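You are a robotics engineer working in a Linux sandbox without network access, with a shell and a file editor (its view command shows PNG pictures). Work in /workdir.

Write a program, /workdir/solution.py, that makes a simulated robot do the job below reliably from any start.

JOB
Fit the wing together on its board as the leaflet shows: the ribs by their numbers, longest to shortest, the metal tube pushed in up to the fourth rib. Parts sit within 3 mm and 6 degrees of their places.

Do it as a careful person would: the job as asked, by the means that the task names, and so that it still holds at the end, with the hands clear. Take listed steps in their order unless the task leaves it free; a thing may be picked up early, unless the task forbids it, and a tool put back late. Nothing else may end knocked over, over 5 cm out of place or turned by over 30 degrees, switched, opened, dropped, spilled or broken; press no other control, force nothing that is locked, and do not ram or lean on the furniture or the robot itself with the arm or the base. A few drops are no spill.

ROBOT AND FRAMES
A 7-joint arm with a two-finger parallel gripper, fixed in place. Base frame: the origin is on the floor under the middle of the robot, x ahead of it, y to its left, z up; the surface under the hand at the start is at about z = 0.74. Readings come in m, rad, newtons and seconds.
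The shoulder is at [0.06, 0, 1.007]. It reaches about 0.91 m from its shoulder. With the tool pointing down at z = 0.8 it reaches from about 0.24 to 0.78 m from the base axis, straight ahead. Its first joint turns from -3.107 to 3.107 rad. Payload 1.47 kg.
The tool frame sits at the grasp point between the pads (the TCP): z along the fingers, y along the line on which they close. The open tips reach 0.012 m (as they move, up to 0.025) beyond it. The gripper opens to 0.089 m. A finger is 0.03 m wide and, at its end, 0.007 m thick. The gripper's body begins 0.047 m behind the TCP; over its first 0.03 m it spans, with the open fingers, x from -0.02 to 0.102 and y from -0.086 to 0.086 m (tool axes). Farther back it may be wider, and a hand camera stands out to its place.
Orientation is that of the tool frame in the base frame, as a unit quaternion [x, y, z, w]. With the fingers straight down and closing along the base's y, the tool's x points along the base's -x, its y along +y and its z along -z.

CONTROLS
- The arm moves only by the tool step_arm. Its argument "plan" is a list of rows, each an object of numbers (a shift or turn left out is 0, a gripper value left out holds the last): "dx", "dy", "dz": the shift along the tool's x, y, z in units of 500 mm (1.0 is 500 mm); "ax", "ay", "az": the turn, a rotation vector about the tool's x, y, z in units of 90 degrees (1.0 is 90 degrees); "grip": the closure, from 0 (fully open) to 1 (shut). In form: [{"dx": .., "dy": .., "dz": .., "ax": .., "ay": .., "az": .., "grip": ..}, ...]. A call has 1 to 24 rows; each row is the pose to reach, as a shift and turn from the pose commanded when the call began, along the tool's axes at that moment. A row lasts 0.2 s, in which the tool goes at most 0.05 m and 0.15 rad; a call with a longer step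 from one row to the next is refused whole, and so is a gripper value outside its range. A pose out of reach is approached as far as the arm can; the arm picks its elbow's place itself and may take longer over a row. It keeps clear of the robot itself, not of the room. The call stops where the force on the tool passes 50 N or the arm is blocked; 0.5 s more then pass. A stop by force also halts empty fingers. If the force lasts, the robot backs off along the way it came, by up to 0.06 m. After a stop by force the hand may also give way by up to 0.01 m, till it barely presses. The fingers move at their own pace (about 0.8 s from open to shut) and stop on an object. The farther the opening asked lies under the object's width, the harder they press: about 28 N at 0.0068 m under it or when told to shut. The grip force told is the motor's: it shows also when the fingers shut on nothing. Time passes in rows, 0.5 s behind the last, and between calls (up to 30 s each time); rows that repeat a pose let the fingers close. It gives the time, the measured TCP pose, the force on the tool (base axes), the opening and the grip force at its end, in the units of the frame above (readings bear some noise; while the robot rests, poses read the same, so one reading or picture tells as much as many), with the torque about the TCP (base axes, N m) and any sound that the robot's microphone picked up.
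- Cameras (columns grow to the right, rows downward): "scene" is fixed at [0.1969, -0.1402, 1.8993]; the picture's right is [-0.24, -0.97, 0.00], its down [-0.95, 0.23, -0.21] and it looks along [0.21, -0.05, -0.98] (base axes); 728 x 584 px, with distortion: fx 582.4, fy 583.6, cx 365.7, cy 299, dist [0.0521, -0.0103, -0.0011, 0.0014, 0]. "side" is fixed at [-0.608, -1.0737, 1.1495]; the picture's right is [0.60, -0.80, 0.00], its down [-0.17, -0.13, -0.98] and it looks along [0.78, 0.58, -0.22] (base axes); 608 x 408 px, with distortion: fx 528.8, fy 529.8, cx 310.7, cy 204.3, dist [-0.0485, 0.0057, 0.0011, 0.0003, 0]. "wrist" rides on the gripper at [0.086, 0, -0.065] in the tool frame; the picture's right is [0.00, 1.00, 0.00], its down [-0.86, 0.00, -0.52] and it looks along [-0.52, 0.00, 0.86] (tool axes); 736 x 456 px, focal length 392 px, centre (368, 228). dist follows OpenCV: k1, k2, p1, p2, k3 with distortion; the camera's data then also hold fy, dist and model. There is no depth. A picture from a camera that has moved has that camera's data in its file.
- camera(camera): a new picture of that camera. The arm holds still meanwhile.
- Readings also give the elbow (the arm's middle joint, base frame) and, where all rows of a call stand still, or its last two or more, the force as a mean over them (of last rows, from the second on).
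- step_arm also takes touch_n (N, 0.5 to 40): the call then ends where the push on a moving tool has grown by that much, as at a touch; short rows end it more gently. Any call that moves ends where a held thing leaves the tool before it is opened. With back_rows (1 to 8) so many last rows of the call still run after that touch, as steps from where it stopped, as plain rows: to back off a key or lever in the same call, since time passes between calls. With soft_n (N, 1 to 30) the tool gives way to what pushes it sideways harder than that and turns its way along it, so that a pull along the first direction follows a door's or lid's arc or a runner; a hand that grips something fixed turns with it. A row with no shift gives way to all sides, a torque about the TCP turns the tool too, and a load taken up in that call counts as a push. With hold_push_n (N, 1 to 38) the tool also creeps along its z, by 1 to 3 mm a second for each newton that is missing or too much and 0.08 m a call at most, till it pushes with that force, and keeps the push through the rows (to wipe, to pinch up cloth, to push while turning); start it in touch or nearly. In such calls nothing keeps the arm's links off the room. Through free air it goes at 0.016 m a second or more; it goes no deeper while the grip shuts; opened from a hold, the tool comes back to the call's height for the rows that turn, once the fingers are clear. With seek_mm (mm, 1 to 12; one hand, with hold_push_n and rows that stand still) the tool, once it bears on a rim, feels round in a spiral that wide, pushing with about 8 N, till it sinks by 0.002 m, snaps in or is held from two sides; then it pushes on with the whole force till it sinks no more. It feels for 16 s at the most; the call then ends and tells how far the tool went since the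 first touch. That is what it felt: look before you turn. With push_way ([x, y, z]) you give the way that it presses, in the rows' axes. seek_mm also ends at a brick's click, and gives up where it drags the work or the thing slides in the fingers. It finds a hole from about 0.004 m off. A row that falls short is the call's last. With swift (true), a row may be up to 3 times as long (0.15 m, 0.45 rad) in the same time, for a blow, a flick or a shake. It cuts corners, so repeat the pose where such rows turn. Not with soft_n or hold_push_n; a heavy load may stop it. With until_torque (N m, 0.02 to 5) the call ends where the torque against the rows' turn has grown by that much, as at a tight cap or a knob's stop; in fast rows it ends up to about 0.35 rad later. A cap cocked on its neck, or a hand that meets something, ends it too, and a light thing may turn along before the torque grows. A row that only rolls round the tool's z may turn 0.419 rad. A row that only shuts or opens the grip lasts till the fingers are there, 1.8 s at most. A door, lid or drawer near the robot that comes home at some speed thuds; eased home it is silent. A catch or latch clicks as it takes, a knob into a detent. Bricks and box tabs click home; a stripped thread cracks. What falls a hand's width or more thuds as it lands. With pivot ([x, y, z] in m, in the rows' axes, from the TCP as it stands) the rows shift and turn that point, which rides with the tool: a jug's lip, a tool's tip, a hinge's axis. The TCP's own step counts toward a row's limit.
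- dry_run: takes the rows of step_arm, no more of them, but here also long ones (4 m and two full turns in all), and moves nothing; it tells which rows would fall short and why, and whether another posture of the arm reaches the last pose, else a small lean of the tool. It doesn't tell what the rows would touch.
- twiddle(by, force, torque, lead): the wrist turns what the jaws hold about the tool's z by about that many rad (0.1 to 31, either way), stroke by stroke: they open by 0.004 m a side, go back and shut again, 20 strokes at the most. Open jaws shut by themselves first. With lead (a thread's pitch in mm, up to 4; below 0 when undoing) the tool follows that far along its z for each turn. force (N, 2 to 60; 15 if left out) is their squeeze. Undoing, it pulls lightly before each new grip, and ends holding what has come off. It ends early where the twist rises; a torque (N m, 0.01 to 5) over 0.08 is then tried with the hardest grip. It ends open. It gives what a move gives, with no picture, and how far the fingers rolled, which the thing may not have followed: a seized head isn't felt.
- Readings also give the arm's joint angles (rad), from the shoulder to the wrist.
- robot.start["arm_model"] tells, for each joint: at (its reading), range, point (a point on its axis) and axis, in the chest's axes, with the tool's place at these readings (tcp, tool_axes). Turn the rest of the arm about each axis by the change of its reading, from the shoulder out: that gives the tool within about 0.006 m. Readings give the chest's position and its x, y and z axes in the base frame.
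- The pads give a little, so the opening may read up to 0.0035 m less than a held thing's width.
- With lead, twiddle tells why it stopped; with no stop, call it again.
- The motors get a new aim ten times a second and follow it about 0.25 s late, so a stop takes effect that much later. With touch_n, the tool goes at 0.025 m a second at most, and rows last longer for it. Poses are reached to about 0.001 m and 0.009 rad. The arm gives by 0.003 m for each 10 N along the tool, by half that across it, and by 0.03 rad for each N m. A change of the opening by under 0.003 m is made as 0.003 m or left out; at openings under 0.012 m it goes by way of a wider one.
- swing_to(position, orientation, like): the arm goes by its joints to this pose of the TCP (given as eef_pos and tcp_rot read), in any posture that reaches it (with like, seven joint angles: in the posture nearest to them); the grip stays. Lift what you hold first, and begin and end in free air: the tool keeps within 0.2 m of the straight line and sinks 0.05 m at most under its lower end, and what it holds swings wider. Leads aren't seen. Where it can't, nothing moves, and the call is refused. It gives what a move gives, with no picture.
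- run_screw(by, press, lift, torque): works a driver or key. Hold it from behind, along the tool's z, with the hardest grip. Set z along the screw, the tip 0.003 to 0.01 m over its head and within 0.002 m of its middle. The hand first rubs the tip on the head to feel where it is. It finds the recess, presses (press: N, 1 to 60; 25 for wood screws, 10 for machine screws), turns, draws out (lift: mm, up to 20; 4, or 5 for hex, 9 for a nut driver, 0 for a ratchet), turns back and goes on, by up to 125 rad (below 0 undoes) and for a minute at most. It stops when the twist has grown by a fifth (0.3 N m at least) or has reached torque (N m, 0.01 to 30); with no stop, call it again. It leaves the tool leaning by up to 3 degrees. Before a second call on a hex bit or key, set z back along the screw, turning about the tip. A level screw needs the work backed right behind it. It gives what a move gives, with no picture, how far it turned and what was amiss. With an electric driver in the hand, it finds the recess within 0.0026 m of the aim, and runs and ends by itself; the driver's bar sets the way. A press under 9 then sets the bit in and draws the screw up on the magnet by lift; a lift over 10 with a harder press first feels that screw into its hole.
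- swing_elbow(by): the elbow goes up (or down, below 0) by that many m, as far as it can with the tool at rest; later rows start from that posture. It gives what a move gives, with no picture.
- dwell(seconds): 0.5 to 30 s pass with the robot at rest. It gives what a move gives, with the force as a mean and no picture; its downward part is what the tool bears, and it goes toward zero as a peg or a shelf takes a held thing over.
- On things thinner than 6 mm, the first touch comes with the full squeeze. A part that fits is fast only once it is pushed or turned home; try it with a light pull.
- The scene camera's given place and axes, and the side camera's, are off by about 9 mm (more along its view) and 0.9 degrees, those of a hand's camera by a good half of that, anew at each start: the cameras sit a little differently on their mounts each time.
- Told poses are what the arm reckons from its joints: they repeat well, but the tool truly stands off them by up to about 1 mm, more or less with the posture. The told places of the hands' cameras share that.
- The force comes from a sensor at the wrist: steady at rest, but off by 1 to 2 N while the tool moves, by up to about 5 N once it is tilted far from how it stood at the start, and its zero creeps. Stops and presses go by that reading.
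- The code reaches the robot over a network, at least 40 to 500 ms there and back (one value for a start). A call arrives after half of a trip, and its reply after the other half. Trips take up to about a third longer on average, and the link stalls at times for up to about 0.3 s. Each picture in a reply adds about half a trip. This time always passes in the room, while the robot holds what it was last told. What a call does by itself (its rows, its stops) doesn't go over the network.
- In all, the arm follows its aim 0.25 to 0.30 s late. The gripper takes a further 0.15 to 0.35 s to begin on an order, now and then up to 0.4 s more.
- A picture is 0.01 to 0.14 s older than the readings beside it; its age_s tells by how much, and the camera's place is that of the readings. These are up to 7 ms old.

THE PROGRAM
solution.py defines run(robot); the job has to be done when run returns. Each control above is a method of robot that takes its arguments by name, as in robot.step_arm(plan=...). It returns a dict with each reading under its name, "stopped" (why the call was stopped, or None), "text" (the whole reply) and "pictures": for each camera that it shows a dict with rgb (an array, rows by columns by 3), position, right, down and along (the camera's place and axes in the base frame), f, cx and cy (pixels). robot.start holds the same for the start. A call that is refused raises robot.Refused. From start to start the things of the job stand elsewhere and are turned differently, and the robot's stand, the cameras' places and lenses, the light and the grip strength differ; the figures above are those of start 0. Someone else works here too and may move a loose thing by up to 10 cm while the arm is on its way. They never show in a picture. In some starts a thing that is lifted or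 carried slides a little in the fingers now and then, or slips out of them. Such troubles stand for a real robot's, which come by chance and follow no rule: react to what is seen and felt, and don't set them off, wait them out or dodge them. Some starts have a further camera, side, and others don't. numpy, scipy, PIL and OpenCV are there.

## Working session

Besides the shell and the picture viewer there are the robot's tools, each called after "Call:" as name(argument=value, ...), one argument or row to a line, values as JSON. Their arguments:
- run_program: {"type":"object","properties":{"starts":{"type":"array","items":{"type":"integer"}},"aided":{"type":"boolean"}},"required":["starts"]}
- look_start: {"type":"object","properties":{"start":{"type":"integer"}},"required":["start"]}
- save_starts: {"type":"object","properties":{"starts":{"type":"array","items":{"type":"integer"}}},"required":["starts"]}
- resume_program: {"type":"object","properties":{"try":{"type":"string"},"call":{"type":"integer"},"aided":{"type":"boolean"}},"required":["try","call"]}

Start 0 reads:
time_s: 0.0
eef_pos: [0.4606, -0.0461, 1.0061]
tcp_rot: [0.0, 1.0, 0.0, 0.0]
ft_force: [0.0, 0.0, 0.0]
moment: [0.0, 0.0, 0.0]
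opening: 0.0888
grasp_force: 0.0
joint angles: [-1.637, -0.88, 1.112, 2.122, 0.763, 1.527, 2.374]
elbow: [0.1209, 0.207, 1.212]
chest position: [0.0002, 0.0001, 1.007]
chest axes: [[1.0, -0.0004, 0.0], [0.0004, 1.0, 0.0], [0.0, 0.0, 1.0]]
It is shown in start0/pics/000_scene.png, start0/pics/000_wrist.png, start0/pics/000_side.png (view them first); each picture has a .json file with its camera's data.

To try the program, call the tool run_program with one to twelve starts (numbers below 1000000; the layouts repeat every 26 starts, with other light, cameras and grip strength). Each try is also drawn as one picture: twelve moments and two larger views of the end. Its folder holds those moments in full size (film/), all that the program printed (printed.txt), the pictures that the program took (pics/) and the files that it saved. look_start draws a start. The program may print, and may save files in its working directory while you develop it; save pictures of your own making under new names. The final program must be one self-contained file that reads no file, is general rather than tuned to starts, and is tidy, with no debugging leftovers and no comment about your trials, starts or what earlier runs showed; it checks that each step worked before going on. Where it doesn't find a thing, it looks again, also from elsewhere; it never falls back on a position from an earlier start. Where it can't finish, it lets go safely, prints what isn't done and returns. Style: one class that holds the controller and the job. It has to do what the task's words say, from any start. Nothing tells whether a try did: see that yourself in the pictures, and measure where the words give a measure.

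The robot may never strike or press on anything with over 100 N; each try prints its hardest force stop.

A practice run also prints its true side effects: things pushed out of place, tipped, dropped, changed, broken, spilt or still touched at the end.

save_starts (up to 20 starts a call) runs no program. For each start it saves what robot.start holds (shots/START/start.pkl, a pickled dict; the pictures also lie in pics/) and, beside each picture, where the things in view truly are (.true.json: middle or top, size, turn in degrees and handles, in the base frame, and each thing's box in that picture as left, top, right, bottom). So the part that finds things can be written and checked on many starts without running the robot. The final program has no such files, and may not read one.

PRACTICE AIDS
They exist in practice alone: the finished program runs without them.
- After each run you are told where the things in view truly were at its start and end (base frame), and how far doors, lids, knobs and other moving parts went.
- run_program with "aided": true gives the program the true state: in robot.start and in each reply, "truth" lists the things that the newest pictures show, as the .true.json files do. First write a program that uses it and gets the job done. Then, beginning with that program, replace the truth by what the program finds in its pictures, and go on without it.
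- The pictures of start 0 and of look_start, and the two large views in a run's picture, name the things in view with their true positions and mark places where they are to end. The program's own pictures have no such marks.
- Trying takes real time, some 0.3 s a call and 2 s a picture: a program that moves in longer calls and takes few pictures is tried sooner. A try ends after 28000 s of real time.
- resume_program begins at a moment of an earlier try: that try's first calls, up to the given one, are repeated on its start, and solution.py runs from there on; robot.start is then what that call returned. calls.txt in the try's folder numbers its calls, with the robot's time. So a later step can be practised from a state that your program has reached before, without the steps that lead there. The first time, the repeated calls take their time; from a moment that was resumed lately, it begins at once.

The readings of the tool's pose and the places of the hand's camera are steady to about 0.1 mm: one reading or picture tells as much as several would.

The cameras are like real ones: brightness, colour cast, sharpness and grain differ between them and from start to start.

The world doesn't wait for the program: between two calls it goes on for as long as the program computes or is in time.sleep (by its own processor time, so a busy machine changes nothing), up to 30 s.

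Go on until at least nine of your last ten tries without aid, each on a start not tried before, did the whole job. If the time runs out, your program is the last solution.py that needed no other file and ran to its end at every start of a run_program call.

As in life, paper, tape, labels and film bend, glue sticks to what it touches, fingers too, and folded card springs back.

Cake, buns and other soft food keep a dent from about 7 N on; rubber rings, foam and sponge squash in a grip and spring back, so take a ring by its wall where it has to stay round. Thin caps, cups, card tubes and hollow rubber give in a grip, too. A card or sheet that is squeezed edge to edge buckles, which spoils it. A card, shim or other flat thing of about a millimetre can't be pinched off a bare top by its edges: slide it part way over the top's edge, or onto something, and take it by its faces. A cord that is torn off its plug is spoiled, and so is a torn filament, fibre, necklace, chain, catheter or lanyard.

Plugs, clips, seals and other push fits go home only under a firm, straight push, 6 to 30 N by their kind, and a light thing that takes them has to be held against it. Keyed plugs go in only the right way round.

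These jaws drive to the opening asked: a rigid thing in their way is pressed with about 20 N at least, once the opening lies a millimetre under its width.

```bash
cd /workdir; ls -laR . | head -50; cat start0/pics/*.json; nproc; python3 -V; python3 -c "import numpy, scipy, cv2, PIL; print(numpy.__version__, scipy.__version__, cv2.__version__, PIL.__version__)"
```

```text
.:
total 16
drwxr-xr-x  4 agent agent 4096 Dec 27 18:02 .
drwxr-xr-x 22 root  root  4096 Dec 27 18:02 ..
drwxr-xr-x  2 agent agent 4096 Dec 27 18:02 pics
drwxr-xr-x  3 agent agent 4096 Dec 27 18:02 start0

./pics:
total 8
drwxr-xr-x 2 agent agent 4096 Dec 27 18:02 .
drwxr-xr-x 4 agent agent 4096 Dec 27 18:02 ..

./start0:
total 12
drwxr-xr-x 3 agent agent 4096 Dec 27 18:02 .
drwxr-xr-x 4 agent agent 4096 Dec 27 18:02 ..
drwxr-xr-x 2 agent agent 4096 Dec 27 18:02 pics

./start0/pics:
total 1444
drwxr-xr-x 2 agent agent   4096 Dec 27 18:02 .
drwxr-xr-x 3 agent agent   4096 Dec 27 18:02 ..
-rw-r--r-- 1 agent agent    278 Jan  1  1970 000_scene.json
-rw-r--r-- 1 agent agent 641900 Jan  1  1970 000_scene.png
-rw-r--r-- 1 agent agent    276 Jan  1  1970 000_side.json
-rw-r--r-- 1 agent agent 311303 Jan  1  1970 000_side.png
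-rw-r--r-- 1 agent agent    193 Jan  1  1970 000_wrist.json
-rw-r--r-- 1 agent agent 496948 Jan  1  1970 000_wrist.png
{"position": [0.1969, -0.1402, 1.8993], "right": [-0.236, -0.9718, 0.0], "down": [-0.9499, 0.2307, -0.2111], "along": [0.2051, -0.0498, -0.9775], "f": 582.4, "cx": 365.7, "cy": 299.0, "fy": 583.6, "dist": [0.0521, -0.0103, -0.0011, 0.0014, 0], "model": "radial", "age_s": 0.062}{"position": [-0.608, -1.0737, 1.1495], "right": [0.5969, -0.8023, 0.0], "down": [-0.1746, -0.1299, -0.976], "along": [0.7831, 0.5826, -0.2176], "f": 528.8, "cx": 310.7, "cy": 204.3, "fy": 529.8, "dist": [-0.0485, 0.0057, 0.0011, 0.0003, 0], "model": "radial", "age_s": 0.046}{"position": [0.3747, -0.0457, 1.0714], "right": [-0.0006, 1.0, 0.0012], "down": [0.8563, 0.0, 0.5166], "along": [0.5166, 0.0013, -0.8563], "f": 392.3, "cx": 368.0, "cy": 228.0, "age_s": 0.038}2
Python 3.13.15
2.3.5 1.16.1 4.12.0 12.3.0
```

View /workdir/start0/pics/000_scene.png

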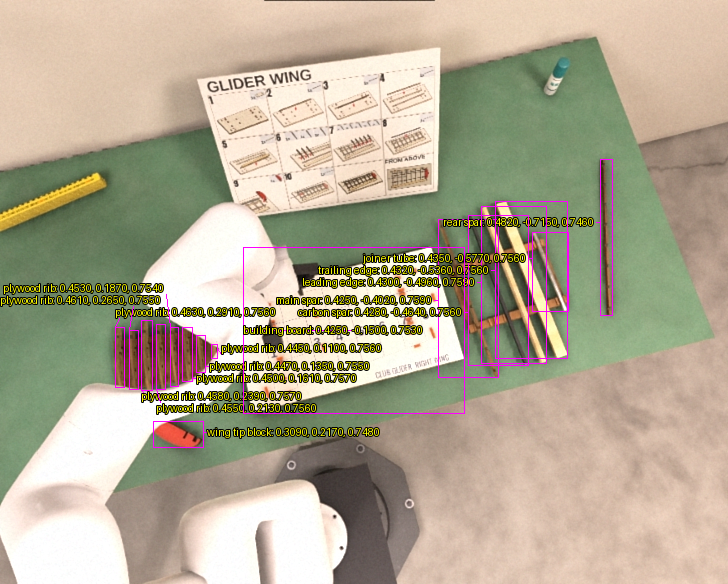

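View /workdir/start0/pics/000_wrist.png

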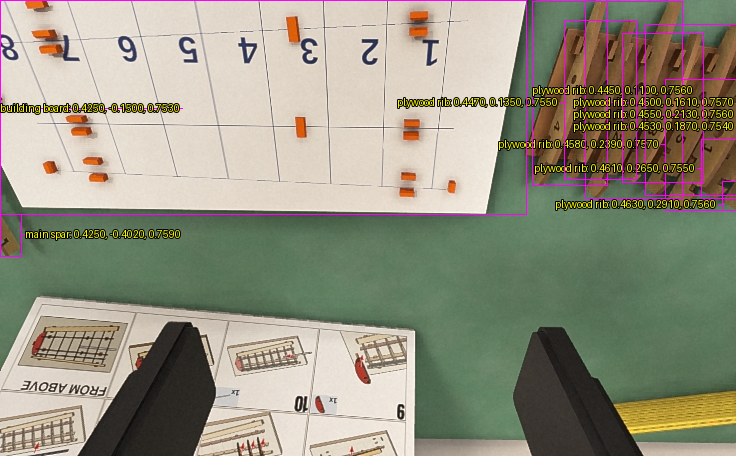

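View /workdir/start0/pics/000_side.png

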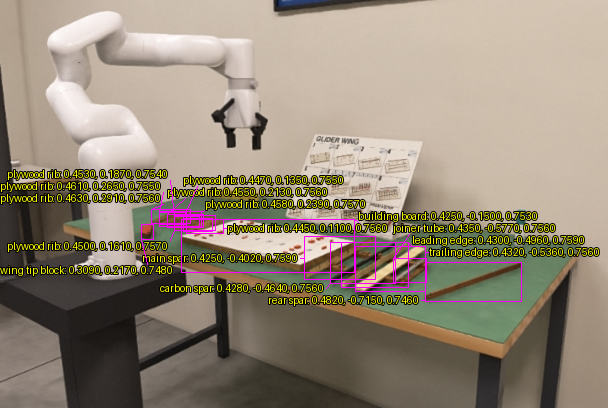

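Call:
save_starts(
  starts=[0,1,2,3,4,5,6,7,8,9,10,11,12],
)

```text
shots/0: start.pkl, pics/000_scene.true.json, pics/000_wrist.true.json, pics/000_side.true.json
shots/1: start.pkl, pics/000_scene.true.json, pics/000_wrist.true.json, pics/000_side.true.json
shots/2: start.pkl, pics/000_scene.true.json, pics/000_wrist.true.json, pics/000_side.true.json
shots/3: start.pkl, pics/000_scene.true.json, pics/000_wrist.true.json, pics/000_side.true.json
shots/4: start.pkl, pics/000_scene.true.json, pics/000_wrist.true.json, pics/000_side.true.json
shots/5: start.pkl, pics/000_scene.true.json, pics/000_wrist.true.json, pics/000_side.true.json
shots/6: start.pkl, pics/000_scene.true.json, pics/000_wrist.true.json, pics/000_side.true.json
shots/7: start.pkl, pics/000_scene.true.json, pics/000_wrist.true.json, pics/000_side.true.json
shots/8: start.pkl, pics/000_scene.true.json, pics/000_wrist.true.json, pics/000_side.true.json
shots/9: start.pkl, pics/000_scene.true.json, pics/000_wrist.true.json, pics/000_side.true.json
shots/10: start.pkl, pics/000_scene.true.json, pics/000_wrist.true.json, pics/000_side.true.json
shots/11: start.pkl, pics/000_scene.true.json, pics/000_wrist.true.json, pics/000_side.true.json
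shots/12: start.pkl, pics/000_scene.true.json, pics/000_wrist.true.json, pics/000_side.true.json
```

Call:
look_start(
  start=1,
)

```text
time_s: 0.0
eef_pos: [0.3723, -0.2753, 1.0768]
tcp_rot: [0.001, 1.0, -0.001, 0.0]
ft_force: [0.0, 0.0, 0.0]
moment: [0.0, 0.0, 0.0]
opening: 0.0887
grasp_force: 0.1
joint angles: [-0.616, -0.215, -0.094, 1.953, -0.021, 1.401, 2.438]
elbow: [0.0478, 0.002, 1.3041]
chest position: [0.0001, 0.0, 1.007]
chest axes: [[1.0, -0.0004, 0.0], [0.0004, 1.0, 0.0], [0.0, 0.0, 1.0]]
pictures: runs/002_start1/pics/000_scene.png, runs/002_start1/pics/000_wrist.png, runs/002_start1/pics/000_side.png
```

```bash
cd /workdir; ls -R shots/0 runs; cat shots/0/pics/000_scene.true.json; python3 -c "
import pickle
s=pickle.load(open('shots/0/start.pkl','rb'))
for k,v in s.items():
    if k!='pictures': print(k,v)
print({k:{a:(b if a!='rgb' else b.shape) for a,b in v.items()} for k,v in s['pictures'].items()})
"
```

```text
runs:
002_start1

runs/002_start1:
pics

runs/002_start1/pics:
000_scene.json
000_scene.png
000_side.json
000_side.png
000_wrist.json
000_wrist.png

shots/0:
pics
start.pkl

shots/0/pics:
000_scene.json
000_scene.png
000_scene.true.json
000_side.json
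000_side.png
000_side.true.json
000_wrist.json
000_wrist.png
000_wrist.true.json
{"time_s": 0.0, "things": [{"name": "main spar", "centre": [0.425, -0.402, 0.759], "size": [0.334, 0.004, 0.014], "yaw": 3.0, "tilt": 0, "foot_top_z": [0.752, 0.766], "box": [438, 219, 498, 377]}, {"name": "rear spar", "centre": [0.482, -0.715, 0.746], "size": [0.334, 0.004, 0.012], "yaw": -17.0, "tilt": 0, "foot_top_z": [0.74, 0.752], "box": [600, 159, 612, 315]}, {"name": "leading edge", "centre": [0.43, -0.496, 0.759], "size": [0.334, 0.009, 0.014], "yaw": 3.0, "tilt": 0, "foot_top_z": [0.752, 0.766], "box": [481, 206, 546, 363]}, {"name": "trailing edge", "centre": [0.432, -0.536, 0.756], "size": [0.334, 0.022, 0.008], "yaw": 3.0, "tilt": 0, "foot_top_z": [0.752, 0.76], "box": [495, 201, 567, 358]}, {"name": "carbon spar", "centre": [0.428, -0.464, 0.756], "size": [0.32, 0.006, 0.009], "yaw": 3.0, "tilt": 0, "foot_top_z": [0.752, 0.761], "box": [468, 215, 528, 365]}, {"name": "joiner tube", "centre": [0.435, -0.577, 0.756], "size": [0.17, 0.008, 0.008], "yaw": 3.0, "tilt": 10, "foot_top_z": [0.751, 0.761], "box": [532, 232, 568, 311]}, {"name": "plywood rib", "centre": [0.458, 0.239, 0.757], "size": [0.004, 0.156, 0.027], "yaw": -96.0, "tilt": 0, "foot_top_z": [0.744, 0.771], "box": [141, 320, 152, 390]}, {"name": "plywood rib", "centre": [0.45, 0.161, 0.757], "size": [0.004, 0.15, 0.026], "yaw": -96.0, "tilt": 0, "foot_top_z": [0.744, 0.77], "box": [182, 327, 192, 381]}, {"name": "plywood rib", "centre": [0.463, 0.291, 0.756], "size": [0.004, 0.144, 0.025], "yaw": -96.0, "tilt": 0, "foot_top_z": [0.744, 0.769], "box": [115, 327, 124, 387]}, {"name": "plywood rib", "centre": [0.445, 0.11, 0.756], "size": [0.004, 0.138, 0.024], "yaw": -96.0, "tilt": 0, "foot_top_z": [0.744, 0.768], "box":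 [211, 344, 217, 358]}, {"name": "plywood rib", "centre": [0.455, 0.213, 0.756], "size": [0.004, 0.132, 0.023], "yaw": -96.0, "tilt": 0, "foot_top_z": [0.744, 0.767], "box": [156, 324, 165, 389]}, {"name": "plywood rib", "centre": [0.461, 0.265, 0.755], "size": [0.004, 0.126, 0.022], "yaw": -96.0, "tilt": 0, "foot_top_z": [0.744, 0.766], "box": [129, 330, 138, 389]}, {"name": "plywood rib", "centre": [0.447, 0.135, 0.755], "size": [0.004, 0.12, 0.022], "yaw": -96.0, "tilt": 0, "foot_top_z": [0.744, 0.766], "box": [196, 335, 205, 372]}, {"name": "plywood rib", "centre": [0.453, 0.187, 0.754], "size": [0.004, 0.114, 0.021], "yaw": -96.0, "tilt": 0, "foot_top_z": [0.744, 0.765], "box": [170, 327, 178, 386]}, {"name": "wing tip block", "centre": [0.309, 0.217, 0.748], "size": [0.03, 0.111, 0.016], "yaw": 139.0, "tilt": 0, "foot_top_z": [0.74, 0.756], "box": [153, 421, 203, 447]}, {"name": "building board", "centre": [0.425, -0.15, 0.753], "size": [0.42, 0.235, 0.027], "yaw": -90.0, "tilt": 0, "foot_top_z": [0.74, 0.767], "box": [243, 247, 464, 413]}]}stopped None
text time_s: 0.0
eef_pos: [0.4606, -0.0461, 1.0061]
tcp_rot: [0.0, 1.0, 0.0, 0.0]
ft_force: [0.0, 0.0, 0.0]
moment: [0.0, 0.0, 0.0]
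opening: 0.0888
grasp_force: 0.0
joint angles: [-1.637, -0.88, 1.112, 2.122, 0.763, 1.527, 2.374]
elbow: [0.1209, 0.207, 1.212]
chest position: [0.0002, 0.0001, 1.007]
chest axes: [[1.0, -0.0004, 0.0], [0.0004, 1.0, 0.0], [0.0, 0.0, 1.0]]
time_s 0.0
eef_pos [0.4606, -0.0461, 1.0061]
tcp_rot [0.0, 1.0, 0.0, 0.0]
ft_force [0.0, 0.0, 0.0]
moment [0.0, 0.0, 0.0]
opening 0.0888
grasp_force 0.0
joint angles [-1.637, -0.88, 1.112, 2.122, 0.763, 1.527, 2.374]
elbow [0.1209, 0.207, 1.212]
chest position [0.0002, 0.0001, 1.007]
chest axes [[1.0, -0.0004, 0.0], [0.0004, 1.0, 0.0], [0.0, 0.0, 1.0]]
arm_model {'at': [-1.63625, -0.88017, 1.11125, 2.12302, 0.76341, 1.52786, 2.37347], 'range': [[-3.05433, 3.05433], [-2.02458, 2.05949], [-3.05433, 3.05433], [-0.05236, 3.15905], [-3.05433, 3.05433], [-1.65806, 3.10669], [-3.05433, 3.05433]], 'point': [[0.06, 0.0, 0.0], [0.06, 0.0, 0.0], [0.0748, 0.2254, 0.1867], [0.1208, 0.2075, 0.2046], [0.406, 0.0069, 0.2458], [0.406, 0.0069, 0.2458], [0.4607, -0.0459, 0.1488]], 'axis': [[0.0, 0.0, 1.0], [0.9979, -0.0654, 0.0], [0.0504, 0.7692, 0.6371], [0.48, 0.5407, -0.6908], [0.7192, -0.6935, -0.0431], [0.6941, 0.7199, -0.0002], [-0.0003, 0.0, -1.0]], 'slides': [False, False, False, False, False, False, False], 'tcp': [0.4606, -0.0459, -0.001], 'tool_axes': [[-1.0, -0.0008, 0.0003], [-0.0008, 1.0, 0.0], [-0.0003, 0.0, -1.0]]}
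{'scene': {'position': array([ 0.1969, -0.1402,  1.8993]), 'right': array([-0.236 , -0.9718,  0.    ]), 'down': array([-0.9499,  0.2307, -0.2111]), 'along': array([ 0.2051, -0.0498, -0.9775]), 'f': 582.4, 'cx': 365.7, 'cy': 299.0, 'fy': 583.6, 'dist': array([ 0.0521, -0.0103, -0.0011,  0.0014,  0.    ]), 'model': 'radial', 'age_s': 0.062, 'rgb': (584, 728, 3)}, 'wrist': {'position': array([ 0.3747, -0.0457,  1.0714]), 'right': array([-6.0e-04,  1.0e+00,  1.2e-03]), 'down': array([0.8563, 0.    , 0.5166]), 'along': array([ 0.5166,  0.0013, -0.8563]), 'f': 392.3, 'cx': 368.0, 'cy': 228.0, 'age_s': 0.038, 'rgb': (456, 736, 3)}, 'side': {'position': array([-0.608 , -1.0737,  1.1495]), 'right': array([ 0.5969, -0.8023,  0.    ]), 'down': array([-0.1746, -0.1299, -0.976 ]), 'along': array([ 0.7831,  0.5826, -0.2176]), 'f': 528.8, 'cx': 310.7, 'cy': 204.3, 'fy': 529.8, 'dist': array([-0.0485,  0.0057,  0.0011,  0.0003,  0.    ]), 'model': 'radial', 'age_s': 0.046, 'rgb': (408, 608, 3)}}
```

View /workdir/runs/002_start1/pics/000_scene.png

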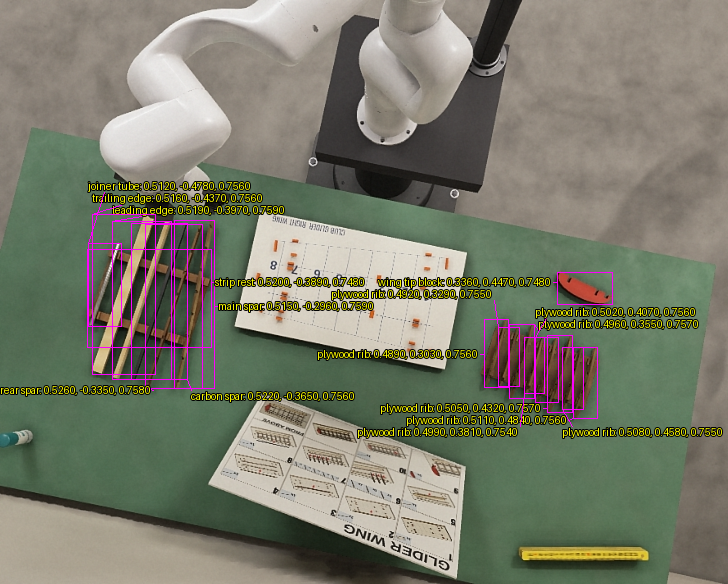

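View /workdir/runs/002_start1/pics/000_wrist.png

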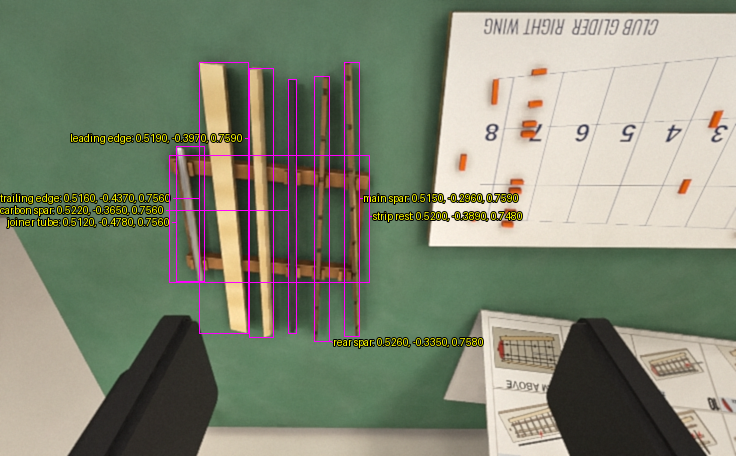

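Call:
save_starts(
  starts=[13,14,15,16,17,18,19,20,21,22,23,24,25],
)

```text
shots/13: start.pkl, pics/000_scene.true.json, pics/000_wrist.true.json, pics/000_side.true.json
shots/14: start.pkl, pics/000_scene.true.json, pics/000_wrist.true.json, pics/000_side.true.json
shots/15: start.pkl, pics/000_scene.true.json, pics/000_wrist.true.json, pics/000_side.true.json
shots/16: start.pkl, pics/000_scene.true.json, pics/000_wrist.true.json, pics/000_side.true.json
shots/17: start.pkl, pics/000_scene.true.json, pics/000_wrist.true.json, pics/000_side.true.json
shots/18: start.pkl, pics/000_scene.true.json, pics/000_wrist.true.json, pics/000_side.true.json
shots/19: start.pkl, pics/000_scene.true.json, pics/000_wrist.true.json, pics/000_side.true.json
shots/20: start.pkl, pics/000_scene.true.json, pics/000_wrist.true.json, pics/000_side.true.json
shots/21: start.pkl, pics/000_scene.true.json, pics/000_wrist.true.json, pics/000_side.true.json
shots/22: start.pkl, pics/000_scene.true.json, pics/000_wrist.true.json, pics/000_side.true.json
shots/23: start.pkl, pics/000_scene.true.json, pics/000_wrist.true.json, pics/000_side.true.json
shots/24: start.pkl, pics/000_scene.true.json, pics/000_wrist.true.json, pics/000_side.true.json
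shots/25: start.pkl, pics/000_scene.true.json, pics/000_wrist.true.json, pics/000_side.true.json
```

```bash
cd /workdir; mkdir -p v; cat > sheet.py <<'E'
import pickle,sys,numpy as np,cv2
from PIL import Image
def sheet(ims,cols,name,scale=1):
    h=max(i.shape[0] for i in ims);w=max(i.shape[1] for i in ims)
    rows=(len(ims)+cols-1)//cols
    S=np.zeros((rows*h,cols*w,3),np.uint8)
    for k,i in enumerate(ims):
        S[k//cols*h:k//cols*h+i.shape[0],k%cols*w:k%cols*w+i.shape[1]]=i
    if scale!=1: S=cv2.resize(S,None,fx=scale,fy=scale,interpolation=cv2.INTER_AREA if scale<1 else cv2.INTER_CUBIC)
    Image.fromarray(S).save(name)
if __name__=='__main__':
    for a,b in ((0,6),(6,12),(12,19),(19,26)):
        ims=[]
        for n in range(a,b):
            try:s=pickle.load(open(f'shots/{n}/start.pkl','rb'))
            except: continue
            im=s['pictures']['scene']['rgb'].copy(); cv2.putText(im,str(n),(10,30),0,1,(255,0,0),2); ims.append(im)
        if ims: sheet(ims,3,f'v/sc{a}.png',0.9)
E
python3 sheet.py
```

```text
(no output)
```

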